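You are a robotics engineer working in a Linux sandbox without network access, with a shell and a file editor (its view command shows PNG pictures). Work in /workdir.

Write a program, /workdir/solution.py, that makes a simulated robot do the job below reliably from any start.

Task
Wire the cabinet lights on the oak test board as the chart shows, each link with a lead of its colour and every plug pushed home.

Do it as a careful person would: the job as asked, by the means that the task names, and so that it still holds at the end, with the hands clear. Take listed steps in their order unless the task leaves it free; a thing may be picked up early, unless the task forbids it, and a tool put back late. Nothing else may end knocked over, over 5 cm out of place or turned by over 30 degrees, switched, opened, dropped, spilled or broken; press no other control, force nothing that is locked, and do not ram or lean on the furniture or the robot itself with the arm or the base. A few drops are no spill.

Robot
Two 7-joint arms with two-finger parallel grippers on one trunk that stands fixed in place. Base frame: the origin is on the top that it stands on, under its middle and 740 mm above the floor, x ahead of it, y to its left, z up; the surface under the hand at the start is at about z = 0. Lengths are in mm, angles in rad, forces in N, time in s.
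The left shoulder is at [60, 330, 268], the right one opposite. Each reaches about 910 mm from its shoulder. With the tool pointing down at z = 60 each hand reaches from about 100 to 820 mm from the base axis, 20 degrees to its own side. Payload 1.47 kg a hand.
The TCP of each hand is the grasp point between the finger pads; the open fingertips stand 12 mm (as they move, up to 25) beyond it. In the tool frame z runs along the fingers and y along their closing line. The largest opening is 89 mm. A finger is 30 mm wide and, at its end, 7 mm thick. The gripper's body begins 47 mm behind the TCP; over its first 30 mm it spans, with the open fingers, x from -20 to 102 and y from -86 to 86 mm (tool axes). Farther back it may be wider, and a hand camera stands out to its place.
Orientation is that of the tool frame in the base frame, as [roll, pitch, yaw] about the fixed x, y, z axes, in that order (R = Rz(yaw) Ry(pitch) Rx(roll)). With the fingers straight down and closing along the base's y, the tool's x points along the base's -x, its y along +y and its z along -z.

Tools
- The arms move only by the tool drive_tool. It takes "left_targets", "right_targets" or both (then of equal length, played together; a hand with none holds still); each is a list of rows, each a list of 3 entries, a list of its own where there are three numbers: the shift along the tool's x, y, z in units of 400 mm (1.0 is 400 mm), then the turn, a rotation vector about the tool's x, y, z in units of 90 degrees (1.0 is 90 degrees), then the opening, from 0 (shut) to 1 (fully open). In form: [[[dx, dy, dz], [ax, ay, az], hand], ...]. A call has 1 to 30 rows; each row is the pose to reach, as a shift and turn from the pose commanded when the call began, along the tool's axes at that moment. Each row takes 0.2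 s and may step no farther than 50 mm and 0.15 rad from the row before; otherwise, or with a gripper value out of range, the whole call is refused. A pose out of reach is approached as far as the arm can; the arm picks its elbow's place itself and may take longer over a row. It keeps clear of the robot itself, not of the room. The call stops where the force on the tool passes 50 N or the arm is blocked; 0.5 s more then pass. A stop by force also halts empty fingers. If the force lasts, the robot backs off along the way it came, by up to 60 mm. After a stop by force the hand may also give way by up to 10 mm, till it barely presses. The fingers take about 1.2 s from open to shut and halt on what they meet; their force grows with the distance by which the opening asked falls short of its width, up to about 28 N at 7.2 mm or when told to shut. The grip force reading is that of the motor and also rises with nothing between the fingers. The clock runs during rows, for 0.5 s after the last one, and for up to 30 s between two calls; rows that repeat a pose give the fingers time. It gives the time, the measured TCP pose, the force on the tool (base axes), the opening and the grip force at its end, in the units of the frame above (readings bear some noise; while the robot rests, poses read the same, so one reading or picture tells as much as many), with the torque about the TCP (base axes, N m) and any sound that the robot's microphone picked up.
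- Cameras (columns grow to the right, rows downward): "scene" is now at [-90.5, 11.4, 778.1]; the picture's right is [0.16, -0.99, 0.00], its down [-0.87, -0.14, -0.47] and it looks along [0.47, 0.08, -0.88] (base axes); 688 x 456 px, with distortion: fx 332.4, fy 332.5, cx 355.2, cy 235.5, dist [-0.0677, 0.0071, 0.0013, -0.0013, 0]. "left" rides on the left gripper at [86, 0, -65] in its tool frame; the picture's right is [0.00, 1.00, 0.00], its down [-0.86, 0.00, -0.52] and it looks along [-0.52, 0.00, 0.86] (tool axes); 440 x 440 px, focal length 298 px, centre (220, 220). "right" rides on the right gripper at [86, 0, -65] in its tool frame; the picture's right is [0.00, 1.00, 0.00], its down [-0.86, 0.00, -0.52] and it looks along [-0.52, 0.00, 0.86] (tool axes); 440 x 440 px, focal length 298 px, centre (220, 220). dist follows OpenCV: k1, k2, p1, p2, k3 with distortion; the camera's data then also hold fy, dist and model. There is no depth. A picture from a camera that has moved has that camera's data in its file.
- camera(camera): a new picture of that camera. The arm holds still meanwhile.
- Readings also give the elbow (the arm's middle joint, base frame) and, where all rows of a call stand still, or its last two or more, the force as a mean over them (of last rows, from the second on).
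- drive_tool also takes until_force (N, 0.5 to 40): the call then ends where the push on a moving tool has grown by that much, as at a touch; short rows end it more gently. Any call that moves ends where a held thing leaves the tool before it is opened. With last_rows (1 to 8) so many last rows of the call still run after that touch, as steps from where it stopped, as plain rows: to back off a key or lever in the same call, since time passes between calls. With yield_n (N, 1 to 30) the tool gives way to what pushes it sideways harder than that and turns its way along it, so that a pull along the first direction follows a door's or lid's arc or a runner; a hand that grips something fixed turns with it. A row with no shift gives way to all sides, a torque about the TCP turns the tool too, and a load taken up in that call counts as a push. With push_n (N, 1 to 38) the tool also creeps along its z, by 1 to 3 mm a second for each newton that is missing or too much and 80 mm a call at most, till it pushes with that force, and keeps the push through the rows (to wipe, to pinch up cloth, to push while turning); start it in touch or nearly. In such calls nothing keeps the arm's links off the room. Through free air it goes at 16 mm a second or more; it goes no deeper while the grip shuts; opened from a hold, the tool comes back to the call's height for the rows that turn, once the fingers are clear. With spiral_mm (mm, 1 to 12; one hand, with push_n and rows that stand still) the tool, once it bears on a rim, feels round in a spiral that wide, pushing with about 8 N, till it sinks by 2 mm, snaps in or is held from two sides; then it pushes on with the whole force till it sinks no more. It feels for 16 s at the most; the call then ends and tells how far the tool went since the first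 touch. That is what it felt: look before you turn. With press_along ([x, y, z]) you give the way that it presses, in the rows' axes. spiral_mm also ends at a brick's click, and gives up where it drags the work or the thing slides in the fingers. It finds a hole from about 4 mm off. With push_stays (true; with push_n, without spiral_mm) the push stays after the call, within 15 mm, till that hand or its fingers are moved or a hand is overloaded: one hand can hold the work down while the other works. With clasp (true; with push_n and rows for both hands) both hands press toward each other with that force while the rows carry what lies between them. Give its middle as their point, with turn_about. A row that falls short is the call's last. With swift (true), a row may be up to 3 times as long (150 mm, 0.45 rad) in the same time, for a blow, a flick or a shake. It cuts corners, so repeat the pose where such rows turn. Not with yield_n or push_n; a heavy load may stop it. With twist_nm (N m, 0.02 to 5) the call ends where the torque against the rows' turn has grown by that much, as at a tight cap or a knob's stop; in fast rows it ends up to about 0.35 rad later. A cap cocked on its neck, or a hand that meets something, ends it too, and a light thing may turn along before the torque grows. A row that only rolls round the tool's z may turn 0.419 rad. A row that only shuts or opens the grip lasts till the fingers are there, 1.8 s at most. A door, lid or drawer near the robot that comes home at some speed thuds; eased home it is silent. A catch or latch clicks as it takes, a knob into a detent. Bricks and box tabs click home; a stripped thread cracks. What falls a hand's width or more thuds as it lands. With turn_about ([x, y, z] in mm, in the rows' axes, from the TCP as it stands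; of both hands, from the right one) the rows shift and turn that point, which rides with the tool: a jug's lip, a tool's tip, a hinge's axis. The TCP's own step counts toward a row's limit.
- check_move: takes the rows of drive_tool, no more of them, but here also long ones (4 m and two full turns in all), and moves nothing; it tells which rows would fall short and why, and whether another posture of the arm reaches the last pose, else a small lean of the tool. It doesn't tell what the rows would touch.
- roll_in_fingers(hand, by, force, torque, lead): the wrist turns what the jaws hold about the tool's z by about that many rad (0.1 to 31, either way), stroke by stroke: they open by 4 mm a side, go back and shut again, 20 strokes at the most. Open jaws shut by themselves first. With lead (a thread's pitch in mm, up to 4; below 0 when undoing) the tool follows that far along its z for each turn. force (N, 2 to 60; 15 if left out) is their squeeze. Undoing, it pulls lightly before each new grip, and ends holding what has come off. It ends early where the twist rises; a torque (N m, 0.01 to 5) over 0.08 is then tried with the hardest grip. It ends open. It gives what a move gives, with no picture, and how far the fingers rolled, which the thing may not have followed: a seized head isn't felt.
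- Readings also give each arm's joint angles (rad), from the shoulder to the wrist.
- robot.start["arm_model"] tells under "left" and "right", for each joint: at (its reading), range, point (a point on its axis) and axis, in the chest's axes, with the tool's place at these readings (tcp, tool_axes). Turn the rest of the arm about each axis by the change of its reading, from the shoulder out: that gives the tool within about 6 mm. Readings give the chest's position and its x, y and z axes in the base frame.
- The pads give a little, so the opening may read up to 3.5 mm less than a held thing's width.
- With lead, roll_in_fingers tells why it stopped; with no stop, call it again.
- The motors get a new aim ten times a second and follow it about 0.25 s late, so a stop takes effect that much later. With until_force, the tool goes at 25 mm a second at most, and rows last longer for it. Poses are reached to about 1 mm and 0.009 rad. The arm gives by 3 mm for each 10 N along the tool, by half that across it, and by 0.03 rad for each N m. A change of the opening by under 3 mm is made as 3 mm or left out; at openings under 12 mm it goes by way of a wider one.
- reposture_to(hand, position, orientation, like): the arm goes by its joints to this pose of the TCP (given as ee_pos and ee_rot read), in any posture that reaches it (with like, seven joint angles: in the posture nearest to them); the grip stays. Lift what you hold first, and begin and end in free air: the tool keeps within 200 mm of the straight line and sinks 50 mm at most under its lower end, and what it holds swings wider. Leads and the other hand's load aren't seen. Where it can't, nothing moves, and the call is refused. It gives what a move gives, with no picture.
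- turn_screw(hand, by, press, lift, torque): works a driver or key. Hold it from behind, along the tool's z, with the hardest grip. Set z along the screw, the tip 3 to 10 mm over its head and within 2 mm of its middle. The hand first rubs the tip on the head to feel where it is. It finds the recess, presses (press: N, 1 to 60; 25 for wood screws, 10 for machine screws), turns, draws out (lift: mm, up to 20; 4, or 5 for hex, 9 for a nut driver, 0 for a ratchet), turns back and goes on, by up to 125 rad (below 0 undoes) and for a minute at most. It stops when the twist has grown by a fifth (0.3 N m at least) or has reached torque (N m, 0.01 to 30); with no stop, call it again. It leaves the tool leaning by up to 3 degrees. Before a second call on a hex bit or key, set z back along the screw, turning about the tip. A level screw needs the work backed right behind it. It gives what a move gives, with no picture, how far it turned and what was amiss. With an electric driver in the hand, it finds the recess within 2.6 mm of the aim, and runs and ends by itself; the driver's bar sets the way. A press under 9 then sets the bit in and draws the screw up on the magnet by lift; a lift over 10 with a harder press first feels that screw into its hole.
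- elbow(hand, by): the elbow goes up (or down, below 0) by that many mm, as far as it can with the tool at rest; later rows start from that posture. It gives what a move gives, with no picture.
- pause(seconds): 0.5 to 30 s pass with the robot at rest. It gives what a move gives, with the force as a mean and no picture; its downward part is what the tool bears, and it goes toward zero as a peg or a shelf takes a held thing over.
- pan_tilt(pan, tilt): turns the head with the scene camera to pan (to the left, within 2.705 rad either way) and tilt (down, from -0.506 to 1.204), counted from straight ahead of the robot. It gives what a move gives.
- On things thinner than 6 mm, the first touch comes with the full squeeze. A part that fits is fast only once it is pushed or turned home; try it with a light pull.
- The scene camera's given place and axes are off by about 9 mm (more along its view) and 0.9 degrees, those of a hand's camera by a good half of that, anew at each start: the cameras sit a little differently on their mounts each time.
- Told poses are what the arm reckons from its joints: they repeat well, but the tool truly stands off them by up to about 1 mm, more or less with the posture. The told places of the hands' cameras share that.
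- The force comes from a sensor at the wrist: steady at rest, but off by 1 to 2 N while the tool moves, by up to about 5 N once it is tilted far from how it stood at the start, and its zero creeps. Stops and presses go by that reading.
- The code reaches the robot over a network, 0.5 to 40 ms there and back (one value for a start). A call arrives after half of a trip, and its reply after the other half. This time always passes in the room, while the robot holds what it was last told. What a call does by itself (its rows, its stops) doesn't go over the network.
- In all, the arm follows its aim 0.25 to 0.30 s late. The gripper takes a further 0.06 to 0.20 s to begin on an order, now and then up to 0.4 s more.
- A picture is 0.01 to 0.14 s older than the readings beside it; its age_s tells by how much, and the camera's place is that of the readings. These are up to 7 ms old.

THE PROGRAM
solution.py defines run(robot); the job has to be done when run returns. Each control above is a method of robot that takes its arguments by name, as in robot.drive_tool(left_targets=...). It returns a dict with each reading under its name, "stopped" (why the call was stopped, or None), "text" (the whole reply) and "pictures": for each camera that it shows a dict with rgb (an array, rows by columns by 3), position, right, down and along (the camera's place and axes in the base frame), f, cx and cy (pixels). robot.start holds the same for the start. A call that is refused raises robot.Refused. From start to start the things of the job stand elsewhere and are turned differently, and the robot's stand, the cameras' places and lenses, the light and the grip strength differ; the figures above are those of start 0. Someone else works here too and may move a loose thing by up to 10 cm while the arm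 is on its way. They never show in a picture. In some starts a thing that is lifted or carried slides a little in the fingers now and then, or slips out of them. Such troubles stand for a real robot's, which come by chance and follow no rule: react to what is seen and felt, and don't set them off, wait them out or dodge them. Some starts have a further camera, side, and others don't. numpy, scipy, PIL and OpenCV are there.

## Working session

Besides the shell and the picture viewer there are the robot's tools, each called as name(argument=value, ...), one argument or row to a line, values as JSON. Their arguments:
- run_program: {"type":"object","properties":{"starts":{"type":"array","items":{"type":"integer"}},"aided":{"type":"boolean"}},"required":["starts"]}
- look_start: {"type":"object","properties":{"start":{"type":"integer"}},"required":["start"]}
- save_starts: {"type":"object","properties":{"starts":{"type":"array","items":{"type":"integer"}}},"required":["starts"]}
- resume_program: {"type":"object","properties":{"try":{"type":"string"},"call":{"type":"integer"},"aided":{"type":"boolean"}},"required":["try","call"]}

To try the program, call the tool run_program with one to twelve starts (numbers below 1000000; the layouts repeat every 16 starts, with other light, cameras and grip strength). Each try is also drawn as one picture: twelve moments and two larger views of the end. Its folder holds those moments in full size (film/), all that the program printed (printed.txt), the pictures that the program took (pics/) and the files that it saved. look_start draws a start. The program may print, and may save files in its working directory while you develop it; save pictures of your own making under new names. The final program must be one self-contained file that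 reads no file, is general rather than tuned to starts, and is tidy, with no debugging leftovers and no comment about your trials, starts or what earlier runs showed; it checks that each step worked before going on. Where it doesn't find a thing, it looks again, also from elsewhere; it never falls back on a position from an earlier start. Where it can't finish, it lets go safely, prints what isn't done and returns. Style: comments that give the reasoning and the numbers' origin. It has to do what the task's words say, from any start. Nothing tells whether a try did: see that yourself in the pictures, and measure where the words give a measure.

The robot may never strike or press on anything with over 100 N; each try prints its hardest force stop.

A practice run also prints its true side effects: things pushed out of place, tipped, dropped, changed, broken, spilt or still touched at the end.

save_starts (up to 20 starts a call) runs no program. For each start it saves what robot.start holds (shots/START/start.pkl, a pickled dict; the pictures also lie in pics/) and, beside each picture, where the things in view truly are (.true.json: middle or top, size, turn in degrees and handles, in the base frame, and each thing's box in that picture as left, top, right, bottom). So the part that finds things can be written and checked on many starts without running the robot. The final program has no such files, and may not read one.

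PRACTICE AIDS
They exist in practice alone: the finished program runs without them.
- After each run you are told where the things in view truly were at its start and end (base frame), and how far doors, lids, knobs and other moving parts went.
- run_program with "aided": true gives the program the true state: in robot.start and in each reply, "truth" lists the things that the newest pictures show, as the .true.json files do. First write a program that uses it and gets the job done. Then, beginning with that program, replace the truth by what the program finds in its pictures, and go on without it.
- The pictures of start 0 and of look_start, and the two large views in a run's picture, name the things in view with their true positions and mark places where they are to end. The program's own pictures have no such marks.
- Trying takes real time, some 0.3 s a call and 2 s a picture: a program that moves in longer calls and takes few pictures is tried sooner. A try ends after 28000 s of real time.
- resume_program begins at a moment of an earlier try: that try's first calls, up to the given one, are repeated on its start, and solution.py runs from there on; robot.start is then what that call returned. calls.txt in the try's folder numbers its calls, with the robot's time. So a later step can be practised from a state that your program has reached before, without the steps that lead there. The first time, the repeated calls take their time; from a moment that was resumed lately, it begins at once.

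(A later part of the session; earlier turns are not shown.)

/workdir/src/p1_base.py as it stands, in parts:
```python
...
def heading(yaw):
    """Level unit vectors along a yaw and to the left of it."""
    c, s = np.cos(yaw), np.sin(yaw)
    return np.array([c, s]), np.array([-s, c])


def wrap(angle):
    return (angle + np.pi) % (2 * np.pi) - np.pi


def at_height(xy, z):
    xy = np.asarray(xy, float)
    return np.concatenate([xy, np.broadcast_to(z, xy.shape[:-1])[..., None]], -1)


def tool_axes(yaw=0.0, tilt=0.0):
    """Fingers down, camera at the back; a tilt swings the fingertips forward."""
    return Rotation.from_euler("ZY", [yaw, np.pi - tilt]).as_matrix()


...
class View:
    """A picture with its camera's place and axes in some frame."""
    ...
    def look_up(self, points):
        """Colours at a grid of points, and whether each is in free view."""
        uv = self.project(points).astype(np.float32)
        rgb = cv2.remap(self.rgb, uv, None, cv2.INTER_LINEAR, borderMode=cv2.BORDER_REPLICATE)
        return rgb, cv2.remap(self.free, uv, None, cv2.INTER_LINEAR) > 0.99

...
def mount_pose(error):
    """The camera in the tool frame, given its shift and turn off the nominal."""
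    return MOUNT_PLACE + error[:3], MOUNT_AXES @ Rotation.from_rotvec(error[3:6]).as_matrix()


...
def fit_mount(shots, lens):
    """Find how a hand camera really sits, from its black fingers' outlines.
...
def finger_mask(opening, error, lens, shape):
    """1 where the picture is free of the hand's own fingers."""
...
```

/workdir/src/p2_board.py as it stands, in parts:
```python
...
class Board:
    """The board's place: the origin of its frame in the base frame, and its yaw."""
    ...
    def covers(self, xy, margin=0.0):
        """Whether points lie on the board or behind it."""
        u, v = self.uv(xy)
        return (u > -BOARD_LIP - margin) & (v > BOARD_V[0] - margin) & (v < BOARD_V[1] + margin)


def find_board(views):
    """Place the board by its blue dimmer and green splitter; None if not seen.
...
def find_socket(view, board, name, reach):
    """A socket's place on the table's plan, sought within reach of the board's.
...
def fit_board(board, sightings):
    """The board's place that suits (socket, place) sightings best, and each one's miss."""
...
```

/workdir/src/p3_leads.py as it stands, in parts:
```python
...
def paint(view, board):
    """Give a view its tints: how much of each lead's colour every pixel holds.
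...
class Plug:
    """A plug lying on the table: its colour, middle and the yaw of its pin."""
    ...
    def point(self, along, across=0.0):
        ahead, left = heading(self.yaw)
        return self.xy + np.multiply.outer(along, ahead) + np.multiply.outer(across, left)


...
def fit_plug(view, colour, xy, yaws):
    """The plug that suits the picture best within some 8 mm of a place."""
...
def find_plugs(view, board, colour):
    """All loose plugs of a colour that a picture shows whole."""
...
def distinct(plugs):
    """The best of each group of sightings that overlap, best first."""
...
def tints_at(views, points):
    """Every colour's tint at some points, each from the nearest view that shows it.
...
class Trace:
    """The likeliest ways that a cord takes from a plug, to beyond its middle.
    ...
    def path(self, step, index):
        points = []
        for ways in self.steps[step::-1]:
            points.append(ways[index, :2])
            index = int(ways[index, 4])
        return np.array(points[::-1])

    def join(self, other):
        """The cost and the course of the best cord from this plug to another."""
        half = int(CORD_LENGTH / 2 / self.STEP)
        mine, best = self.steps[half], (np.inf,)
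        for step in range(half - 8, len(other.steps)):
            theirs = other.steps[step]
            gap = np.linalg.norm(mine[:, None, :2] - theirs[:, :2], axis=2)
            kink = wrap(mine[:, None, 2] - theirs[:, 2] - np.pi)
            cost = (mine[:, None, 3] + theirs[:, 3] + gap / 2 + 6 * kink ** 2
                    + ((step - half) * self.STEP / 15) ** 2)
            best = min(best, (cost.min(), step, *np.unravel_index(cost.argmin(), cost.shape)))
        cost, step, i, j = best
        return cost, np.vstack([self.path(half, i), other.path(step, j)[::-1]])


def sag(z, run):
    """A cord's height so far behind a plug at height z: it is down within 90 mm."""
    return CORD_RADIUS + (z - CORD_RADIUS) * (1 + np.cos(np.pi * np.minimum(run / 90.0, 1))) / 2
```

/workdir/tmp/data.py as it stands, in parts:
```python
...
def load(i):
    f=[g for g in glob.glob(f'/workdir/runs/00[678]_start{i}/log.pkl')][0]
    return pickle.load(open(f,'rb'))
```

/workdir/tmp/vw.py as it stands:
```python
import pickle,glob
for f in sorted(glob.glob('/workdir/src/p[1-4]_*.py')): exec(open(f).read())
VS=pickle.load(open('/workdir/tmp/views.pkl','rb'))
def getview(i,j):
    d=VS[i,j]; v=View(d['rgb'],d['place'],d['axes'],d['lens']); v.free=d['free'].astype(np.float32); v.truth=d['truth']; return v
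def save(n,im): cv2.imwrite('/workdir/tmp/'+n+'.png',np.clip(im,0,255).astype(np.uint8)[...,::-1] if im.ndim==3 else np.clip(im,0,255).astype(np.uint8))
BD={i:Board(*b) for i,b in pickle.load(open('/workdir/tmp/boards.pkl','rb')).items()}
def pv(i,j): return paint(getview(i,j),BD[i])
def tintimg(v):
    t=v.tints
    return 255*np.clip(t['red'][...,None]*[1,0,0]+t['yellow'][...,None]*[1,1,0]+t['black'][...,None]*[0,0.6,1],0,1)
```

View /workdir/tmp/a.png

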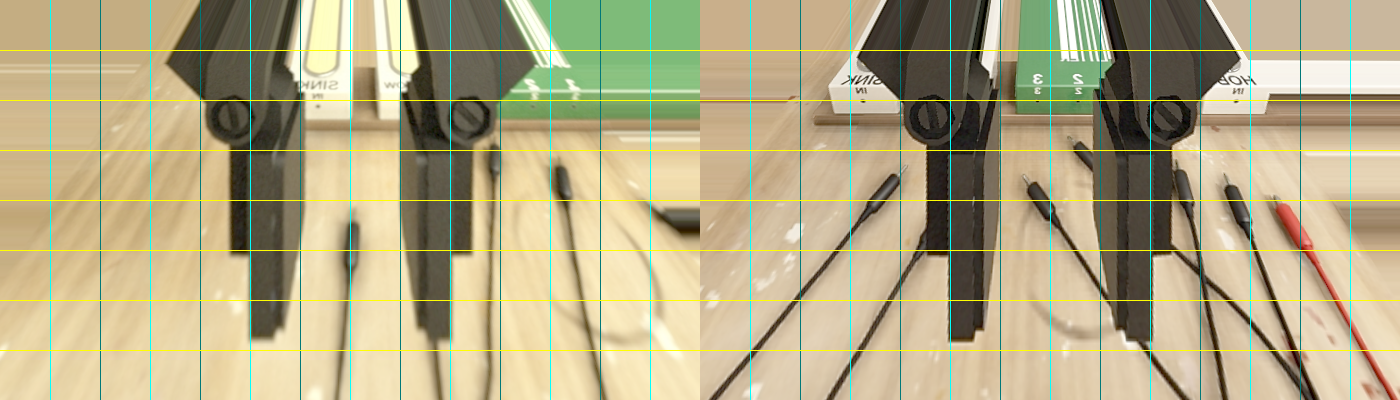

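```bash
cd /workdir && cat > src/p4_plan.py <<'E'


# ---------------------------------------------------------------------------
# Which plug is which, and which goes in next
# ---------------------------------------------------------------------------

class End:
    """One end of a lead: where its plug was last seen, and its socket once it is in."""

    def __init__(self, plug):
        self.colour, self.plug = plug.colour, plug
        self.other = self.socket = None
        self.cord = None          # its course, from this end on
        self.setbacks = 0


def pairings(items):
    """All ways to split some items into pairs."""
    if not items:
        yield []
    for k in range(1, len(items)):
        for rest in pairings(items[1:k] + items[k + 1:]):
            yield [(items[0], items[k])] + rest


def cords_between(views, plugs, heights):
    """For each two plugs, the cost and the course of a cord between them."""
    traces = [Trace(views, plug, z) for plug, z in zip(plugs, heights)]
    cords = {}
    for a, b in itertools.combinations(range(len(plugs)), 2):
        cost, course = traces[a].join(traces[b])
        cost = min(cost, 35.0)    # beyond that no cord was seen at all
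        cords[a, b], cords[b, a] = (cost, course), (cost, course[::-1])
    return cords


def pair_up(views, plugs):
    """Join the plugs of one colour into leads, and give their ends.

    Where two cords meet at a shallow angle, a picture can't tell whether they
    cross or only touch. It then counts that a lead laid out folded in two has
    its plugs abreast, some 55 mm apart.
    """
    cords = cords_between(views, plugs, [BODY_RADIUS] * len(plugs))

    def cost(a, b):
        along, across = heading(plugs[a].yaw) @ (plugs[b].xy - plugs[a].xy)
        unlike = (along / 4) ** 2 + ((abs(across) - 55) / 10) ** 2
        unlike += (wrap(plugs[a].yaw - plugs[b].yaw) / 0.07) ** 2
        return cords[a, b][0] + min(unlike, 30.0)

    ends = [End(plug) for plug in plugs]
    for a, b in min(pairings(list(range(len(plugs)))), key=lambda ps: sum(cost(*p) for p in ps)):
        ends[a].other, ends[b].other = ends[b], ends[a]
        ends[a].cord, ends[b].cord = cords[a, b][1], cords[b, a][1]
    return ends


def follow(views, ends, found):
    """Tell which of the plugs found is which loose end, all of one colour.

    A plug that lies as it lay is the same plug. Of those that have moved, the
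    nearer is the likelier, and the cords have their say.
    """
    loose = [end for end in ends if end.socket is None]
    plugged = [end for end in ends if end.socket]
    cords = cords_between(views, found + [end.plug for end in plugged],
                          [BODY_RADIUS] * len(found) + [SOCKET_Z] * len(plugged))

    def unlikely(end, plug):
        moved = np.linalg.norm(plug.xy - end.plug.xy) + 20 * abs(wrap(plug.yaw - end.plug.yaw))
        return 6 * np.log1p((moved / 8) ** 2) - 60 * plug.score

    single = {(end, k): unlikely(end, plug) for end in loose for k, plug in enumerate(found)}
    fixed = {end: len(found) + k for k, end in enumerate(plugged)}

    def cost(index):
        return (sum(single[end, index[end]] for end in loose)
                + sum(cords[index[end], index[end.other]][0] for end in ends) / 2)

    index = min(({**fixed, **dict(zip(loose, choice))}
                 for choice in itertools.permutations(range(len(found)), len(loose))), key=cost)
    for end in loose:
        end.plug = found[index[end]]
    for end in ends:
        end.cord = cords[index[end], index[end.other]][1]


def wirings(ends):
    """Every way to give the ends their sockets that suits the chart and what is plugged."""
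    per_colour = []
    for colour in COLOURS:
        links = [(a, b) for a, c, b in CHART if c == colour]
        mine = [end for end in ends if end.colour == colour]
        firsts = [end for end in mine if mine.index(end) < mine.index(end.other)]
        options = []
        for order in itertools.permutations(links):
            for turned in itertools.product(*((link, link[::-1]) for link in order)):
                wiring = {}
                for end, (a, b) in zip(firsts, turned):
                    wiring[end], wiring[end.other] = a, b
                if all(end.socket in (None, wiring[end]) for end in mine):
                    options.append(wiring)
        per_colour.append(options)
    return [{**a, **b, **c} for a, b, c in itertools.product(*per_colour)]


def distance_to_course(points, course):
    """How far each point is from a line of straight pieces."""
    start, run = course[:-1], np.diff(course, axis=0)
    offset = np.asarray(points)[..., None, :] - start
    share = np.clip((offset * run).sum(-1) / np.maximum((run ** 2).sum(-1), 1e-6), 0, 1)
    return np.linalg.norm(offset - share[..., None] * run, axis=-1).min(-1)


def lay_when_plugged(board, end, socket):
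    """Roughly how an end's cord will lie: straight out of the socket, then to its bend."""
    return np.vstack([board.point(np.array([0.0, -85.0]), SOCKET_V[socket]), end.cord[len(end.cord) * 2 // 5]])


def next_move(board, ends, hindered):
    """The end to plug in next, and its socket.

    A plugged cord falls over the loose plugs before its socket, so those go
    first. Of the wirings with the shortest ways, the one is taken that can be
    done with the fewest plugs buried.
    """
    loose = [end for end in ends if end.socket is None]
    grips = np.array([end.plug.point(GRIP_AT) for end in loose])
    way, buried = {}, {}
    for end, socket in itertools.product(loose, SOCKET_V):
        if SOCKET_COLOUR[socket] == end.colour:
            way[end, socket] = ((board.uv(end.plug.xy)[1] - SOCKET_V[socket]) / 150) ** 2
            gap = distance_to_course(grips, lay_when_plugged(board, end, socket))
            buried[end, socket] = dict(zip(loose, np.clip((45 - gap) / 22, 0, 1)))

    def ways(wiring):
        return sum(way[end, wiring[end]] for end in loose)

    def rehearse(wiring):
        left, order, total = list(loose), [], 0.15 * ways(wiring)
        while left:
            costs = [sum(buried[end, wiring[end]][o] for o in left if o is not end)
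                     + (0.0 if order else hindered[end] + 0.3 * end.setbacks)
                     + (0.0 if end.other not in left else 0.05) for end in left]
            total += min(costs)
            order.append(left.pop(int(np.argmin(costs))))
        return total, order[0], wiring[order[0]]

    return min(map(rehearse, sorted(wirings(ends), key=ways)[:60]), key=lambda r: r[0])[1:]


# ---------------------------------------------------------------------------
# Room for the fingers
# ---------------------------------------------------------------------------

FINGER_HALF = 16.0                # half a finger's width
FINGER_REACH = 25.0               # the tips stand so far beyond the TCP when nearly shut
# A finger's thickness at some heights over its tip, from its outline in a picture.
FINGER_HEIGHTS, FINGER_THICKNESS = (0, 18, 20, 40, 47, 58), (7, 7, 11, 11, 16, 25)
# Gripped so far behind its middle, a plug goes home with the fingers 5 mm off the module.
GRIP_AT = -7.0
BODY_OPENING, CORD_OPENING = 23.0, 16.0


class Grip:
    """A place for the fingers on a lead: the TCP, the yaw and the opening to come with."""

    def __init__(self, xy, yaw, opening, along):
        self.xy, self.yaw, self.opening = np.asarray(xy, float), wrap(yaw), opening
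        self.along = along        # how far ahead of the plug's middle

    def points(self, along, across):
        ahead, left = heading(self.yaw)
        return self.xy + np.multiply.outer(along, ahead) + np.multiply.outer(across, left)


def hits_board(board, plugged, grip):
    """Whether the fingers would meet the board, a module or a plug that is in."""
    def outline(z):
        half = grip.opening / 2 + np.interp(z, FINGER_HEIGHTS, FINGER_THICKNESS)
        along, across = np.meshgrid(np.linspace(-FINGER_HALF, FINGER_HALF, 7), np.linspace(-half, half, 13))
        return grip.points(along.ravel(), across.ravel())

    if board.covers(outline(BOARD_TOP), 2.0).any():
        return True
    if board.covers(outline(MODULE_TOP), 2.0 - BOARD_LIP).any():
        return True
    u, v = board.uv(outline(SOCKET_Z + BODY_RADIUS))
    return any(((u > -BODY_HALF - SLEEVE_END - 3) & (np.abs(v - SOCKET_V[name]) < BODY_RADIUS + 3)).any()
               for name in plugged)


def clutter(views, board, plugged, grip, inner, margin=2.0):
    """The area (mm²) of leads under the fingers, from inner off the middle outwards.

    Behind a plug that is in, a cord may hang in the air, so there the lines of
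    sight through the fingers' way down count too.
    """
    across = np.arange(inner, grip.opening / 2 + FINGER_THICKNESS[0] + margin + 0.1, 1.5)
    along, across = np.meshgrid(np.arange(-FINGER_HALF - margin, FINGER_HALF + margin + 0.1, 1.5),
                                np.r_[across, -across])
    xy = grip.points(along.ravel(), across.ravel())
    xy = xy[~board.covers(xy, 8.0)]                       # the board's shadow is no cord
    top = np.full(len(xy), CORD_RADIUS)
    for name in plugged:
        sleeve = board.point(-BODY_HALF - SLEEVE_END, SOCKET_V[name])
        top = np.maximum(top, sag(SOCKET_Z, np.linalg.norm(xy - sleeve, axis=1)))
    tints = tints_at(views, np.array([at_height(xy, z) for z in (CORD_RADIUS, top / 2 + 1, top)]))
    return 1.5 ** 2 * (np.max([tints[colour] for colour in COLOURS], (0, 1)) > 0.55).sum()


def body_grips(plug, alongs):
    return [Grip(plug.point(along), plug.yaw, BODY_OPENING, along) for along in alongs]


def cord_grips(plug, cord):
    """Grips on the sleeve and on the first 130 mm of the cord."""
    course = np.vstack([plug.point(np.arange(-4.0, -SLEEVE_END, -Trace.STEP)), cord])
    grips = []
    for k in range(7, min(38, len(course) - 3)):
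        dx, dy = course[k - 3] - course[k + 3]
        grips.append(Grip(course[k - 3:k + 4].mean(0), np.arctan2(dy, dx), CORD_OPENING, -4.0 - k * Trace.STEP))
    return grips
E
cat > src/p5_arms.py <<'E'


# ---------------------------------------------------------------------------
# The arms
# ---------------------------------------------------------------------------

class Setback(Exception):
    """A step didn't come off; the table has to be looked at again."""


class Arms:
    """The robot, with its latest readings and the sounds heard."""

    def __init__(self, robot):
        self.robot, self.readings, self.sounds = robot, robot.start, []
        self.hands = Hand(self, "left"), Hand(self, "right")

    def drive(self, courses, **options):
        """Play each hand's list of poses together. Gives why it stopped, or None."""
        count = max(len(poses) for poses in courses.values())
        for first in range(0, count, 30):
            rows = {hand.name + "_targets": hand.rows([poses[min(k, len(poses) - 1)]
                                                       for k in range(first, min(first + 30, count))])
                    for hand, poses in courses.items()}
            try:
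                self.readings = self.robot.drive_tool(**rows, **options)
            except self.robot.Refused as refusal:
                raise Setback(f"a move was refused: {refusal}")
            self.sounds += [line for line in self.readings["text"].splitlines() if "heard" in line]
            if self.readings["stopped"]:
                return self.readings["stopped"]
        return None

    def travel(self, routes, step=45.0):
        """Take the hands through free air, each along its (place, axes) waypoints."""
        for _ in range(2):
            stopped = self.drive({hand: hand.course(route, step) for hand, route in routes.items()})
            routes = {hand: route[-1:] for hand, route in routes.items() if not hand.is_at(*route[-1])}
            if not routes:
                return
            if stopped:
                break
        raise Setback(f"a hand didn't arrive ({stopped or 'out of reach'})")

    def set_fingers(self, hands, opening):
        for hand in hands:
            hand.asked = opening
        self.drive({hand: [(hand.place, hand.axes)] for hand in hands})

    def heard(self, sound, since):
        return any(sound in line for line in self.sounds[since:])


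class Hand:
    """One arm with its gripper and its camera."""
    WIDEST = 89.0

    def __init__(self, arms, name):
        self.arms, self.name = arms, name
        self.side = 1 if name == "left" else -1
        self.asked = self.WIDEST  # the opening that the next rows ask for
        self.mount = None         # how its camera really sits
        self.board = None         # the board as this arm and camera reckon it

    def reading(self, name):
        return np.array(self.arms.readings[f"{self.name}_{name}"], float)

    @property
    def place(self):
        return self.reading("ee_pos")

    @property
    def axes(self):
        return Rotation.from_euler("xyz", self.reading("ee_rot")).as_matrix()

    @property
    def opening(self):
        return float(self.reading("opening"))

    def is_at(self, place, axes):
        return (np.linalg.norm(self.place - place) < 3.0
                and Rotation.from_matrix(self.axes.T @ axes).magnitude() < 0.03)

    def course(self, route, step):
        """Poses at most a step and 0.13 rad apart, from here through the waypoints."""
        poses = [(self.place, self.axes)]
        for place, axes in route:
            start, before = poses[-1]
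            turn = Rotation.from_matrix(before.T @ axes).as_rotvec()
            count = int(max(np.linalg.norm(place - start) / step, np.linalg.norm(turn) / 0.13)) + 1
            poses += [(start + (place - start) * share, before @ Rotation.from_rotvec(turn * share).as_matrix())
                      for share in np.arange(1, count + 1) / count]
        return poses[1:]

    def rows(self, poses):
        here, axes = self.place, self.axes
        return [[(axes.T @ (place - here) / 400).tolist(),
                 (Rotation.from_matrix(axes.T @ turned).as_rotvec() / (np.pi / 2)).tolist(),
                 self.asked / self.WIDEST] for place, turned in poses]

    def travel(self, *route, step=45.0):
        self.arms.travel({self: list(route)}, step)

    def set_fingers(self, opening):
        self.arms.set_fingers([self], opening)

    def feel(self, poses, force):
        """Go through poses till something is touched. Gives whether it was."""
        return self.arms.drive({self: poses}, until_force=force) is not None

    def picture(self):
        picture = self.arms.robot.camera(camera=self.name)["pictures"][self.name]
        axes = np.stack([picture["right"], picture["down"], picture["along"]], 1)
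        return View(picture["rgb"], np.array(picture["position"], float), axes,
                    (picture["f"], picture["cx"], picture["cy"]))

    def calibrate(self, shots):
        """Fit the camera's mount to (picture, opening) pairs, the last taken here."""
        told = shots[-1][0]
        error, agreeing = fit_mount([(view.rgb, opening) for view, opening in shots], told.lens)
        place, axes = mount_pose(error)
        self.mount = error, told.axes.T @ (self.place + self.axes @ place - told.place), MOUNT_AXES.T @ axes
        return agreeing

    def look(self):
        """A picture with the camera's true pose, and the fingers masked."""
        view = self.picture()
        error, shift, turn = self.mount
        view.place, view.axes = view.place + view.axes @ shift, view.axes @ turn
        view.free = finger_mask(self.opening, error, view.lens, view.free.shape)
        return view
E
cat > src/p6_job.py <<'E'


# ---------------------------------------------------------------------------
# The job
# ---------------------------------------------------------------------------

HOVER_Z = 115.0       # the TCP's height for a close look: the fingers hide nothing near the plug
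CARRY_Z = 80.0        # the fingertips clear the plugs that are in by 12 mm
SURVEY_Z, SURVEY_TILT = 320.0, -0.3       # a picture then spans 570 by 350 mm of the table
PLUGGED_MIDDLE = -BODY_HALF


class Job:
    def __init__(self, robot):
        self.arms = Arms(robot)
        self.hands = self.arms.hands
        self.board, self.ends, self.views = None, [], []

    @property
    def plugged(self):
        return [end.socket for end in self.ends if end.socket]

    # -- Looking ------------------------------------------------------------

    def look_from(self, places, tilt, yaw=0.0):
        """A picture from each hand, the left one at the first place."""
        for hand in self.hands:
            hand.asked = Hand.WIDEST
        self.arms.travel({hand: [(np.array(place), tool_axes(yaw, tilt))] * 2
                          for hand, place in zip(self.hands, places)})
        if min(hand.opening for hand in self.hands) < Hand.WIDEST - 3:
            self.arms.set_fingers(self.hands, Hand.WIDEST)
        return [hand.look() for hand in self.hands]

    def calibrate(self):
        """Fit both cameras' mounts, with light wood behind the black fingers."""
        for x, y in ((260.0, 330.0), (230.0, 220.0), (280.0, 400.0)):
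            self.arms.travel({hand: [(np.array([x, hand.side * y, 250.0]), tool_axes(0, -0.3))]
                              for hand in self.hands})
            shots = {hand: [] for hand in self.hands}
            for opening in (27.0, 53.0, Hand.WIDEST):
                self.arms.set_fingers(self.hands, opening)
                for hand in self.hands:
                    shots[hand].append((hand.picture(), hand.opening))
            if min([hand.calibrate(shots[hand]) for hand in self.hands]) > 0.7:
                return

    def locate_board(self):
        """Find the board from high up, then let each hand sight its sockets from near."""
        views = []
        for x, y, spread in ((383, 0, 230), (420, 0, 160), (330, 120, 170), (330, -120, 170)):
            views += self.look_from([(x, y + spread, SURVEY_Z), (x, y - spread, SURVEY_Z)], SURVEY_TILT)
            board = find_board(views)
            if board and self.sight_sockets(board):
                return
        raise Setback("the board wasn't found")

    def sight_sockets(self, board):
        stops = [self.look_from([at_height(board.point(-45.0, v), 95.0) for v in pair], 0.3, board.yaw)
                 for pair in ((20.0, -350.0), (175.0, -173.0), (336.0, -40.0))]
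        for hand, views in zip(self.hands, zip(*stops)):
            hand.board = board
            for reach in (9.0, 3.0):
                sightings = [(name, find_socket(view, hand.board, name, reach))
                             for view in views for name in SOCKET_V if name not in self.plugged
                             and abs(SOCKET_V[name] - board.uv(view.place)[1]) < 95]
                sightings = [(name, place) for name, place in sightings if place is not None]
                if len(sightings) < 3:
                    return False
                hand.board, miss = fit_board(hand.board, sightings)
            if np.median(miss) > 1.5:
                return False
        left, right = (hand.board for hand in self.hands)
        self.board = Board((left.origin + right.origin) / 2, (left.yaw + right.yaw) / 2)
        return True

    def survey(self):
        """Look over the table, and from further places while a plug is missing."""
        self.views = []
        for u, v, spread in ((-112, -15, 225), (-130, 130, 250), (-130, -130, 250), (-210, 0, 170)):
            places = [at_height(self.board.point(u, v + hand.side * spread), SURVEY_Z) for hand in self.hands]
            self.views += [paint(view, self.board) for view in self.look_from(places, SURVEY_TILT)]
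            found = {colour: distinct([plug for view in self.views
                                       for plug in find_plugs(view, self.board, colour)])
                     for colour in COLOURS}
            wanted = {colour: sum(c == colour and name not in self.plugged
                                  for name, c in SOCKET_COLOUR.items()) for colour in COLOURS}
            if all(sum(plug.score > 0.6 for plug in found[c]) >= wanted[c] for c in COLOURS):
                break
        for colour in COLOURS:
            if len(found[colour]) < wanted[colour]:
                raise Setback(f"a {colour} plug wasn't found")
        for colour in COLOURS:
            ends = [end for end in self.ends if end.colour == colour]
            if ends:
                follow(self.views, ends, found[colour][:wanted[colour] + 2])
            else:
                self.ends += pair_up(self.views, found[colour][:wanted[colour]])

    def look_closely(self, hand, end):
        """Hover over an end and place its plug anew. Gives the picture."""
        hand.asked = BODY_OPENING
        goal = at_height(end.plug.point(GRIP_AT), HOVER_Z), tool_axes(end.plug.yaw)
        routes = {hand: [goal] * 2}
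        idle = self.hands[hand is self.hands[0]]
        routes[idle] = [self.out_of_the_way(idle, min(hand.side * goal[0][1], self.innermost))]
        self.arms.travel(routes)
        view = paint(hand.look(), self.board)
        plug = fit_plug(view, end.colour, end.plug.xy, end.plug.yaw + np.linspace(-0.3, 0.3, 5))
        if plug.score < 0.5:
            raise Setback("the plug isn't where it was")
        end.plug = plug
        return view

    def out_of_the_way(self, idle, inner):
        """A pose 300 mm aside of the other hand, which comes to inner off the middle."""
        place = idle.place
        place[1] = idle.side * max(idle.side * place[1], 300 - inner)
        return place, idle.axes

    # -- Taking hold --------------------------------------------------------

    def crowding(self, views, grip):
        """How much is in the way of a grip, in mm² of other leads."""
        if hits_board(self.board, self.plugged, grip):
            return np.inf
        inner = BODY_RADIUS + 3.0 if grip.along > -BODY_HALF - FINGER_HALF - 3 else CORD_RADIUS + 4.5
        return clutter(views, self.board, self.plugged, grip, inner)

    def take(self, hand, grip):
        """Set the fingertips down on the table and shut them. Gives the height they stopped at."""
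        axes = tool_axes(grip.yaw)
        hand.asked = grip.opening
        if np.linalg.norm(hand.place[:2] - grip.xy) > 10:
            hand.travel((at_height(grip.xy, CARRY_Z), axes), (at_height(grip.xy, 46.0), axes), step=30.0)
        else:
            hand.travel((at_height(grip.xy, 70.0), axes), (at_height(grip.xy, 46.0), axes), step=30.0)
        heights = np.r_[np.arange(18.0, 3.0, -3), np.arange(3.0, -4.1, -1)] + FINGER_REACH
        hand.feel([(at_height(grip.xy, z), axes) for z in heights], 3.0)
        height = hand.place[2] - FINGER_REACH
        if height > 7.0:
            raise Setback("the fingers came down on something")
        if height > 2.0:
            hand.travel((hand.place + [0, 0, 1.0], axes))
        hand.set_fingers(0.0)
        return height

    def let_go(self, hand, opening=BODY_OPENING):
        hand.set_fingers(opening)
        hand.travel((at_height(hand.place[:2], HOVER_Z), hand.axes), step=25.0)

    def pull_clear(self, hand, end, view):
        """Draw a plug that can't be gripped where it lies to a free place."""
        plug = end.plug
        grips = body_grips(plug, (-16.0, -20.0, -24.0)) + cord_grips(plug, Trace([view] + self.views, plug, BODY_RADIUS).likeliest(36))
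        grip = min(grips, key=lambda g: self.crowding([view] + self.views, g) - 0.3 * g.along)
        shifts = [-distance * heading(grip.yaw + turn)[0]
                  for distance in (30, 45, 60, 80, 100) for turn in (-0.9, -0.6, -0.3, 0, 0.3, 0.6, 0.9)]
        own = end.cord[:40]

        def cost(shift):
            there = Grip(plug.point(GRIP_AT) + shift, plug.yaw, BODY_OPENING, GRIP_AT)
            if hits_board(self.board, self.plugged, there):
                return np.inf
            return clutter([view] + self.views, self.board, self.plugged, there, 0.75, 6.0, own) + 0.3 * np.linalg.norm(shift)

        shift = min(shifts, key=cost)
        self.take(hand, grip)
        start = hand.place
        if hand.opening > 1.0:
            hand.travel((start + [0, 0, 5.0], hand.axes), (start + np.r_[shift, 5.0], hand.axes),
                        (start + np.r_[shift, 2.0], hand.axes), step=10.0)
            plug.xy = plug.xy + shift
        self.let_go(hand, grip.opening)

    # -- Plugging in --------------------------------------------------------

    def plug_in(self, end, socket):
        place = self.board.socket(socket)
        hand = self.hands[0] if place[1] + end.plug.xy[1] > 0 else self.hands[1]
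        self.innermost = hand.side * place[1]
        view = self.look_closely(hand, end)
        grip = min(body_grips(end.plug, (GRIP_AT, GRIP_AT - 3, GRIP_AT - 6)),
                   key=lambda g: self.crowding([view], g) - g.along)
        if self.crowding([view], grip) > 15:
            self.pull_clear(hand, end, view)
            return
        height = self.take(hand, grip)
        if not 11.0 < hand.opening < 14.3:
            raise Setback(f"the fingers shut to {hand.opening:.1f} mm, not on the plug alone")
        above_plug = hand.place[2] - (BODY_RADIUS + min(height, 1.0))
        self.carry(hand, end, socket, grip, above_plug)
        self.push_home(hand, end, socket, grip)
        end.socket = socket
        end.plug = Plug(end.colour, self.board.point(PLUGGED_MIDDLE, SOCKET_V[socket]), self.board.yaw)
        self.let_go(hand)

    def carry(self, hand, end, socket, grip, above_plug):
        board, v = hand.board, SOCKET_V[socket]
        axes = tool_axes(board.yaw)
        touch = grip.along - BODY_HALF - PIN_LENGTH[end.colour]
        u, v_here = board.uv(hand.place)
        hand.travel((at_height(hand.place[:2], CARRY_Z), hand.axes),
                    (at_height(board.point(min(u, -70.0), v_here + np.clip(v - v_here, -20, 20)), CARRY_Z), hand.axes),
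                    (at_height(board.point(-70.0, v), CARRY_Z), axes),
                    (at_height(board.point(touch - 8, v), SOCKET_Z + above_plug), axes), step=20.0)
        if hand.opening < 11.0:
            raise Setback("the plug slipped out of the fingers")

    def push_home(self, hand, end, socket, grip):
        board, v = hand.board, SOCKET_V[socket]
        axes, z = tool_axes(board.yaw), hand.place[2]
        home = grip.along - BODY_HALF
        since = len(self.arms.sounds)
        hand.feel([(at_height(board.point(u, v), z), axes)
                   for u in np.arange(board.uv(hand.place)[0] + 1.2, home + 2, 1.2)], 3.0)
        self.arms.drive({hand: [(hand.place, hand.axes)] * 10}, push_n=25.0, press_along=[-1, 0, 0], spiral_mm=5.0)
        if not self.arms.heard("snap", since):
            hand.travel((at_height(board.point(home - 25, v), z), axes), step=5.0)
            hand.travel((at_height(board.point(-110, v), z), axes), (at_height(board.point(-110, v), 28.0), axes), step=15.0)
            end.plug = Plug(end.colour, board.point(-110 - grip.along, v), board.yaw)
            raise Setback("the plug didn't snap in")

    # -- The whole ----------------------------------------------------------

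    def work(self):
        self.calibrate()
        self.locate_board()
        for _ in range(30):
            self.survey()
            if len(self.plugged) == len(SOCKET_V):
                return
            hindered = {end: min(self.crowding(self.views, body_grips(end.plug, [GRIP_AT])[0]) / 60, 0.8)
                        for end in self.ends if not end.socket}
            end, socket = next_move(self.board, self.ends, hindered)
            try:
                self.plug_in(end, socket)
            except Setback as setback:
                print(f"{socket}: {setback}")
                end.setbacks += 1
                for hand in self.hands:
                    if hand.place[2] < HOVER_Z - 5:
                        self.let_go(hand)


def run(robot):
    Job(robot).work()
E
python3 - <<'E'
s=open('/workdir/src/p3_leads.py').read()
s=s.replace('''    def join(self, other):''','''    def likeliest(self, steps):
        """The first steps of the way that has done best a little further on."""
        return self.path(steps + 8, 0)[:steps]

    def join(self, other):''')
open('/workdir/src/p3_leads.py','w').write(s)
s=open('/workdir/src/p4_plan.py').read()
s=s.replace("inner, margin=2.0):","inner, margin=2.0, own=None):")
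s=s.replace("    top = np.full(len(xy), CORD_RADIUS)\n","    if own is not None:\n        xy = xy[distance_to_course(xy, own) > CORD_RADIUS + 3]\n    top = np.full(len(xy), CORD_RADIUS)\n")
open('/workdir/src/p4_plan.py','w').write(s)
E
cat > src/dev.py <<'E'


# ======================= development harness (not in the final) =======================
import pickle, time, builtins, traceback
_LOG = open('dev.txt', 'w')
_V = []
_S = {'truth': None, 'job': None, 't0': time.time()}
def dlog(*a):
    j = _S['job']
    _LOG.write('[%5.0f] ' % (j.arms.readings['t'] if j else 0) + ' '.join(str(x) for x in a) + '\n'); _LOG.flush()
def _r(x, n=1): return np.round(np.asarray(x, float), n).tolist()
class _Spy:
    def __init__(s, robot): s._r = robot; s.n = 0
    def __getattr__(s, k): return getattr(s._r, k)
    def camera(s, **kw):
        r = s._r.camera(**kw); s.n += 1; _S['truth'] = r.get('truth'); return r
    def drive_tool(s, **kw):
        r = s._r.drive_tool(**kw); s.n += 1
        hs = [h for h in ('left', 'right') if h + '_targets' in kw]
        extra = [l[:200] for l in r['text'].split('\n') if l and not l.startswith(('left', 'right', 'chest', 'head', 't:'))]
        opts = {k: v for k, v in kw.items() if 'targets' not in k}
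        dlog('  #%d' % s.n, len(kw[hs[0] + '_targets']), opts or '', *['%s %s F%s op%.1f' % (h[0], _r(r[h + '_ee_pos']), _r(r[h + '_force']), r[h + '_opening']) for h in hs], r['stopped'] or '', extra or '')
        return r
def _wrap(cls, name, before=None, after=None):
    f = getattr(cls, name) if cls else globals()[name]
    def g(*a, **k):
        if before: before(*a, **k)
        r = f(*a, **k)
        if after: after(r, *a, **k)
        return r
    if cls: setattr(cls, name, g)
    else: globals()[name] = g
def _keep(view, hand):
    _V.append(dict(rgb=view.rgb.astype(np.uint8), place=view.place, axes=view.axes, lens=view.lens, free=view.free > 0, truth=_S['truth'],
                   hand=hand.name, tcp=hand.place, R=hand.axes, opening=hand.opening, t=hand.arms.readings['t'], call=hand.arms.robot.n))
    dlog('  view', len(_V) - 1, hand.name)
_wrap(Hand, 'look', after=_keep)
_STATES = []
def _nm(j, e): return '%s%d' % (e.colour[0], j.ends.index(e))
def _survey(r, j):
    _STATES.append(dict(t=j.arms.readings['t'], views=list(range(len(_V) - len(j.views), len(_V))), board=(j.board.origin, j.board.yaw),
                        ends=[dict(colour=e.colour, xy=e.plug.xy.copy(), yaw=e.plug.yaw, score=e.plug.score, socket=e.socket, other=j.ends.index(e.other), cord=e.cord) for e in j.ends]))
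    dlog('SURVEY', len(_STATES) - 1, ' '.join('%s(%d,%d,%d|%.2f)' % (_nm(j, e), *e.plug.xy, np.degrees(e.plug.yaw), e.plug.score) for e in j.ends if not e.socket))
_wrap(Job, 'survey', after=_survey)
_wrap(Job, 'plug_in', before=lambda j, e, s: dlog('MOVE', _nm(j, e), '->', s, 'call', j.arms.robot.n))
_wrap(Job, 'look_closely', after=lambda r, j, h, e, *a: dlog('CLOSE', _r(e.plug.xy), _r(np.degrees(e.plug.yaw)), '%.2f' % e.plug.score, 'crowd', [round(min(999, j.crowding([r], g))) for g in body_grips(e.plug, (-7., -10., -13.))]))
_wrap(Job, 'take', before=lambda j, h, g, *a, **k: dlog('TAKE', h.name, _r(g.xy), _r(np.degrees(g.yaw)), 'along', g.along), after=lambda r, j, h, *a, **k: dlog('TOOK height %.1f opening %.1f' % (r, h.opening)))
_wrap(Job, 'pull_clear', before=lambda j, *a, **k: dlog('PULL CLEAR'))
_wrap(Job, 'sight_sockets', after=lambda r, j, b: dlog('BOARD', r, _r(b.origin), [(_r(h.board.origin), _r(np.degrees(h.board.yaw), 2)) for h in j.hands if h.board]))
_wrap(Hand, 'calibrate', after=lambda r, h, s: dlog('CAL', h.name, _r(r, 2), _r(h.mount[0], 3)))
def _held(tag):
    def f(*a, **k):
        j = _S['job']; h = [x for x in a if isinstance(x, Hand)][0]
        if h.opening < 8: return
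        h.look()
        for t in _S['truth'] or []:
            if 'plug' in t['name'] and np.linalg.norm(t['centre'] - h.place) < 34:
                d = h.axes.T @ (t['centre'] - h.place)
                dlog('HELD', tag, t['name'], 'fwd %.1f side %.1f down %.1f' % (-d[0], d[1], d[2]), 'yaw', t['yaw'] + 90, 'tilt', t['tilt'])
if DEV_HELD:
    _wrap(Job, 'carry', before=_held('grasp'), after=_held('carried'))
def print(*a, **k):
    dlog('PRINT', *a); builtins.print(*a, **k)
_init = Job.__init__
def _init2(j, robot): _init(j, robot); _S['job'] = j
Job.__init__ = _init2
_run = run
def run(robot):
    try: _run(_Spy(robot))
    except Exception: dlog(traceback.format_exc()); builtins.print(traceback.format_exc()[-600:])
    j = _S['job']
    builtins.print('plugged', len(j.plugged), 'surveys', len(_STATES), 't %.0f real %.0f' % (j.arms.readings['t'], time.time() - _S['t0']))
    pickle.dump(dict(views=_V, states=_STATES), open('dev.pkl', 'wb'))
E
cat > build.sh <<'E'
#!/bin/sh
# usage: build.sh final | dev [held]
cd /workdir
cat src/p[1-6]_*.py > solution.py
if [ "$1" = dev ]; then echo "DEV_HELD = ${2:-0}" >> solution.py; cat src/dev.py >> solution.py; fi
python3 -c "import ast;ast.parse(open('solution.py').read())" && wc -l solution.py
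E
chmod +x build.sh; ./build.sh dev 1
cat > tmp/t7.py <<'E'
exec(open('/workdir/tmp/vw.py').read())
import time
for i in range(16):
    t=time.time(); b=BD[i]
    V=[pv(i,j) for j in(7,8)]
    ends=[]
    for c,n in zip(COLOURS,(2,4,6)):
        ends+=pair_up(V,distinct([p for v in V for p in find_plugs(v,b,c)])[:n])
    ok=all(abs((e.plug.xy-e.other.plug.xy)@heading(e.plug.yaw)[0])<10 and np.hypot(*(e.plug.xy-e.other.plug.xy))<70 for e in ends)
    cr=[999 if hits_board(b,[],body_grips(e.plug,[GRIP_AT])[0]) else int(clutter(V,b,[],body_grips(e.plug,[GRIP_AT])[0],9.5)) for e in ends]
    e,s=next_move(b,ends,{e:0 for e in ends})
    print(i,ok,cr,s,'%.1f'%(time.time()-t))
E
python3 tmp/t7.py
```

```text
1187 solution.py
0 True [36, 0, 0, 0, 0, 0, 0, 0, 0, 0, 0, 0] SENSOR OUT 1.5
1 True [0, 0, 27, 0, 0, 6, 0, 0, 0, 0, 0, 0] DIMMER SENSOR 1.4
2 False [6, 0, 0, 0, 0, 0, 0, 0, 0, 0, 0, 0] SENSOR OUT 1.4
3 True [0, 0, 0, 0, 0, 0, 40, 31, 0, 0, 0, 0] SENSOR OUT 1.4
4 True [0, 0, 0, 0, 0, 0, 31, 36, 22, 0, 0, 0] SENSOR OUT 1.4
5 False [42, 11, 0, 0, 0, 0, 20, 0, 6, 0, 0, 0] SENSOR OUT 1.4
6 True [0, 0, 9, 0, 0, 0, 0, 0, 0, 0, 0, 0] SENSOR OUT 1.4
7 True [29, 24, 0, 0, 0, 0, 0, 31, 6, 0, 0, 0] SENSOR OUT 1.5
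8 False [0, 0, 0, 0, 0, 0, 0, 0, 13, 0, 4, 0] SENSOR OUT 1.4
9 True [0, 0, 0, 0, 0, 0, 0, 0, 0, 0, 0, 0] SENSOR OUT 1.4
10 False [0, 0, 0, 18, 0, 999, 0, 0, 0, 0, 0, 0] SENSOR OUT 1.5
11 True [0, 0, 0, 27, 0, 999, 0, 103, 0, 0, 0, 0] SENSOR OUT 1.4
12 False [0, 0, 13, 0, 0, 0, 0, 0, 0, 0, 999, 0] SENSOR OUT 1.4
13 True [13, 29, 0, 49, 0, 0, 0, 38, 4, 0, 0, 0] SENSOR OUT 1.4
14 True [0, 0, 0, 81, 0, 0, 0, 0, 0, 0, 0, 0] SENSOR OUT 1.4
15 False [0, 0, 0, 0, 0, 94, 0, 0, 31, 6, 0, 0] DIMMER SENSOR 1.4
```

```bash
cd /workdir && cat > tmp/v.py <<'E'
exec(open('/workdir/tmp/vw.py').read())
import json,glob
for i in range(16):
    V=[getview(i,j) for j in (7,8)]
    T=[]
    for f in glob.glob(f'shots/{i}/**/*.true.json',recursive=True):
        d=json.load(open(f)); d=d if isinstance(d,list) else d.get('things',d)
        T.append(d)
    for v in V:
        if v.truth: T.append(v.truth)
    S=set()
    for d in T:
        for k,t in enumerate(d):
            if 'lead' in t['name'] and k+2<len(d) and d[k+1]['name']==d[k+2]['name']==t['name'].replace('lead','plug'):
                a,b=d[k+1],d[k+2]; h,l=heading(np.radians(a['yaw']+90)); dd=np.subtract(b['centre'][:2],a['centre'][:2])
                S.add((t['name'][0],int(a['centre'][1]//10),int(round(dd@h)),int(round(dd@l)),int(b['yaw']-a['yaw'])))
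    print(i,sorted(S))
E
python3 tmp/v.py
```

```text
0 [('b', -14, 0, -61, 0), ('b', -1, -1, -60, -3), ('r', 12, -3, -61, 2), ('r', 24, -6, -60, 0), ('y', 35, -1, -59, -5)]
1 [('b', -22, -3, -55, -6), ('b', -11, -2, -58, -1), ('r', 0, 0, -60, 0), ('r', 11, 0, -60, 0), ('y', 27, 1, -60, 0)]
2 [('b', -25, 4, -51, 0), ('b', -12, -1, -59, 1), ('r', 0, -3, -60, -4), ('r', 11, -9, -56, 0), ('y', 24, -1, -60, 0)]
3 [('b', -29, -3, -61, 1), ('b', -16, 9, -42, 2), ('r', -6, -1, -60, 0), ('r', 10, 0, -59, 0), ('y', 21, -1, -60, 0)]
4 [('b', -8, 0, -60, 0), ('b', 2, 0, -60, 0), ('r', 13, 2, -61, 6), ('r', 25, -5, -61, -3), ('y', 39, 0, -60, 0)]
5 [('b', -13, -5, -60, -1), ('b', -1, -1, -60, 0), ('r', 13, 1, -59, 0), ('r', 21, -7, -51, -4), ('y', 38, -3, -60, -2)]
6 [('b', -17, 1, -60, 0), ('b', -6, -1, -60, 0), ('r', 4, -1, -60, 0), ('r', 21, 0, -59, 0), ('y', 29, 0, -60, 0)]
7 [('b', -6, -3, -59, -2), ('b', 4, -2, -57, 0), ('r', 15, 0, -59, 0), ('r', 26, 0, -61, 0), ('y', 45, 0, -61, 0)]
8 [('b', -5, 10, -54, -4), ('b', -3, 1, -59, 0), ('r', 10, 16, -49, -1), ('r', 23, -1, -60, 0), ('y', 34, 0, -60, 0)]
9 [('b', -23, -7, -62, -3), ('b', -12, 0, -60, 0), ('r', 0, 0, -61, 0), ('r', 13, 1, -60, 0), ('y', 24, 1, -60, 0)]
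10 [('b', -24, 1, -59, 3), ('b', -13, -1, -60, 0), ('r', -1, 1, -60, 0), ('r', 12, 1, -60, 0), ('y', 24, 1, -60, 0)]
11 [('b', -13, 0, -60, 0), ('b', -12, 0, -60, 0), ('r', 2, 0, -60, 0), ('r', 18, 0, -60, 0), ('y', 31, 1, -61, 0)]
12 [('b', -23, -1, -60, -1), ('b', -11, -10, -34, 8), ('r', 3, 2, -59, 0), ('r', 15, 2, -60, 1), ('y', 25, -1, -60, 0)]
13 [('b', -6, -1, -60, 0), ('b', 7, 0, -59, 0), ('r', 18, -1, -58, -4), ('r', 27, 8, -52, 1), ('y', 46, 0, -60, 0)]
14 [('b', -20, -2, -60, -2), ('b', -13, 0, -60, 0), ('r', 0, -1, -60, 0), ('r', 11, -1, -58, -8), ('y', 23, -1, -61, 0)]
15 [('b', -11, -9, -64, -10), ('b', -1, -19, -59, -4), ('r', 16, 0, -60, 0), ('r', 22, 0, -58, -4), ('y', 35, 0, -61, 0)]
```

```bash
cd /workdir && cat >> tmp/vw.py <<'E'
import json
def truepairs(i):
    T=[]
    for f in glob.glob(f'/workdir/shots/{i}/**/*.true.json',recursive=True):
        d=json.load(open(f)); T.append(d if isinstance(d,list) else d.get('things',d))
    T+=[getview(i,j).truth for j in (7,8) if getview(i,j).truth]
    out=[]
    for d in T:
        for k,t in enumerate(d):
            if 'lead' in t['name'] and k+2<len(d) and d[k+1]['name']==d[k+2]['name']==t['name'].replace('lead','plug'):
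                out.append((t['name'].split()[0],np.array(d[k+1]['centre'][:2]),np.array(d[k+2]['centre'][:2])))
    return out
def rightpairs(TP,P,pr):
    for c,a,b in TP:
        if c!=P[0].colour: continue
        ia,ib=[int(np.argmin([np.hypot(*(p.xy-q)) for p in P])) for q in (a,b)]
        if (ia,ib) not in pr and (ib,ia) not in pr: return False
    return True
E
cat > tmp/t6.py <<'E'
exec(open('/workdir/tmp/vw.py').read())
import time,sys
T_=[]
for i in range(16):
    V=[pv(i,j) for j in(7,8)]; TP=truepairs(i); s=''
    for c,n in zip(COLOURS[1:],(4,6)):
        P=distinct([p for v in V for p in find_plugs(v,BD[i],c)])[:n]
        J=cords_between(V,P,[6.5]*n)
        prs=list(pairings(list(range(n)))); ok=np.array([rightpairs(TP,P,pr) for pr in prs])
        tc=np.array([sum(J[p][0] for p in pr) for pr in prs]); pc=np.array([sum(unlike_abreast(P[a],P[b]) for a,b in pr) for pr in prs])
        good=np.flatnonzero(ok)[(tc+pc)[ok].argmin()]; bad=np.arange(len(prs))!=good
        m=[x[bad].min()-x[good] for x in (tc,pc,tc+pc)]
        s+=' | %s trace %5.1f prior %5.1f both %5.1f'%(c[0],*m)
        if m[0]<5:
            cen=np.mean([J[p][1].mean(0) for p in prs[good]],0)
            x,y=np.mgrid[130:-130:-0.6,170:-170:-0.6]; G=at_height(np.stack([x+cen[0]+20,y+cen[1]],-1),2.)
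            v=min(V,key=lambda v:abs(v.place[1]-cen[1])); im=v.look_up(G)[0].copy()
            for k,p in enumerate(prs[tc.argmin()]):
                q=J[p][1]; cv2.polylines(im,[np.c_[(170-(q[:,1]-cen[1]))/0.6,(130-(q[:,0]-cen[0]-20))/0.6].round().astype(np.int32)],False,[(0,255,255),(255,0,255),(255,255,255)][k],1)
            cv2.putText(im,'%d %.1f'%(i,m[0]),(5,20),0,0.7,(0,0,255),2); T_.append(im)
    print(i,s)
while len(T_)%3: T_.append(0*T_[0])
save('a',np.vstack([np.hstack(T_[k:k+3]) for k in range(0,len(T_),3)]))
E
python3 - <<'E'
s=open('/workdir/src/p4_plan.py').read()
a=s.index("def pair_up"); b=s.index("    ends = [End(plug) for plug in plugs]")
s=s[:a]+'''def unlike_abreast(a, b):
    """How far two plugs are from lying side by side, pointing the same way."""
    along, across = heading(a.yaw + wrap(b.yaw - a.yaw) / 2) @ (b.xy - a.xy)
    return 3 * np.log1p(np.array([along / 3, (abs(across) - 60) / 3, wrap(b.yaw - a.yaw) / 0.04]) ** 2).sum()


def pair_up(views, plugs):
    """Join the plugs of one colour into leads, and give their ends.

    Where two cords meet at a shallow angle, a picture can't tell whether they
    cross or only touch. It then counts that a lead laid out folded in two has
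    its plugs abreast, as far apart as its bend is wide: some 60 mm.
    """
    cords = cords_between(views, plugs, [BODY_RADIUS] * len(plugs))

    def cost(a, b):
        return cords[a, b][0] + unlike_abreast(plugs[a], plugs[b])

'''+s[b:]
open('/workdir/src/p4_plan.py','w').write(s)
E
python3 tmp/t6.py
```

```text
0  | r trace  57.6 prior  49.6 both 107.3 | b trace  10.9 prior  85.9 both  96.8
1  | r trace  56.8 prior  54.9 both 111.8 | b trace   0.4 prior  51.9 both  52.3
2  | r trace   8.9 prior  64.6 both  79.1 | b trace  54.3 prior  70.1 both 126.9
3  | r trace  60.4 prior  74.3 both 134.7 | b trace   5.4 prior  77.1 both  82.5
4  | r trace   8.9 prior  80.3 both  89.2 | b trace  51.8 prior  73.7 both 127.6
5  | r trace  61.0 prior  80.9 both 141.8 | b trace   5.2 prior  56.8 both  81.5
6  | r trace  56.4 prior  49.7 both 106.1 | b trace  41.2 prior  63.5 both 107.4
7  | r trace  59.9 prior  63.0 both 122.9 | b trace  13.2 prior  73.8 both  86.9
8  | r trace  23.3 prior  32.8 both  56.1 | b trace  34.6 prior  57.1 both 102.5
9  | r trace  34.0 prior  75.3 both 113.9 | b trace  15.5 prior  66.4 both  84.8
10  | r trace  55.1 prior  74.3 both 129.3 | b trace   4.7 prior  69.4 both  74.1
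11  | r trace  53.5 prior  87.9 both 141.4 | b trace  21.7 prior  97.0 both 118.7
12  | r trace  11.5 prior  97.6 both 109.1 | b trace  22.4 prior  60.1 both  86.9
13  | r trace  20.8 prior  78.2 both  99.0 | b trace  28.3 prior  88.4 both 123.9
14  | r trace  41.2 prior  76.0 both 117.2 | b trace  52.1 prior  65.1 both 123.0
15  | r trace  43.1 prior  61.0 both 104.1 | b trace   1.4 prior  63.1 both  66.0
```

View /workdir/tmp/a.png

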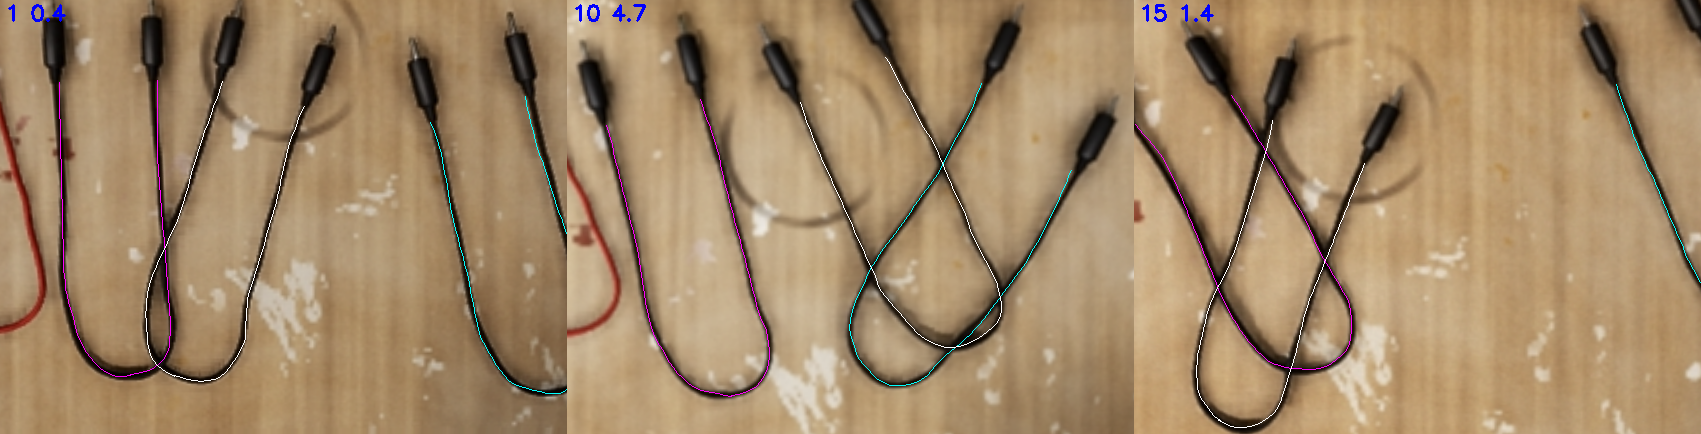

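```bash
cd /workdir && ./build.sh dev 1
```

```text
1190 solution.py
```

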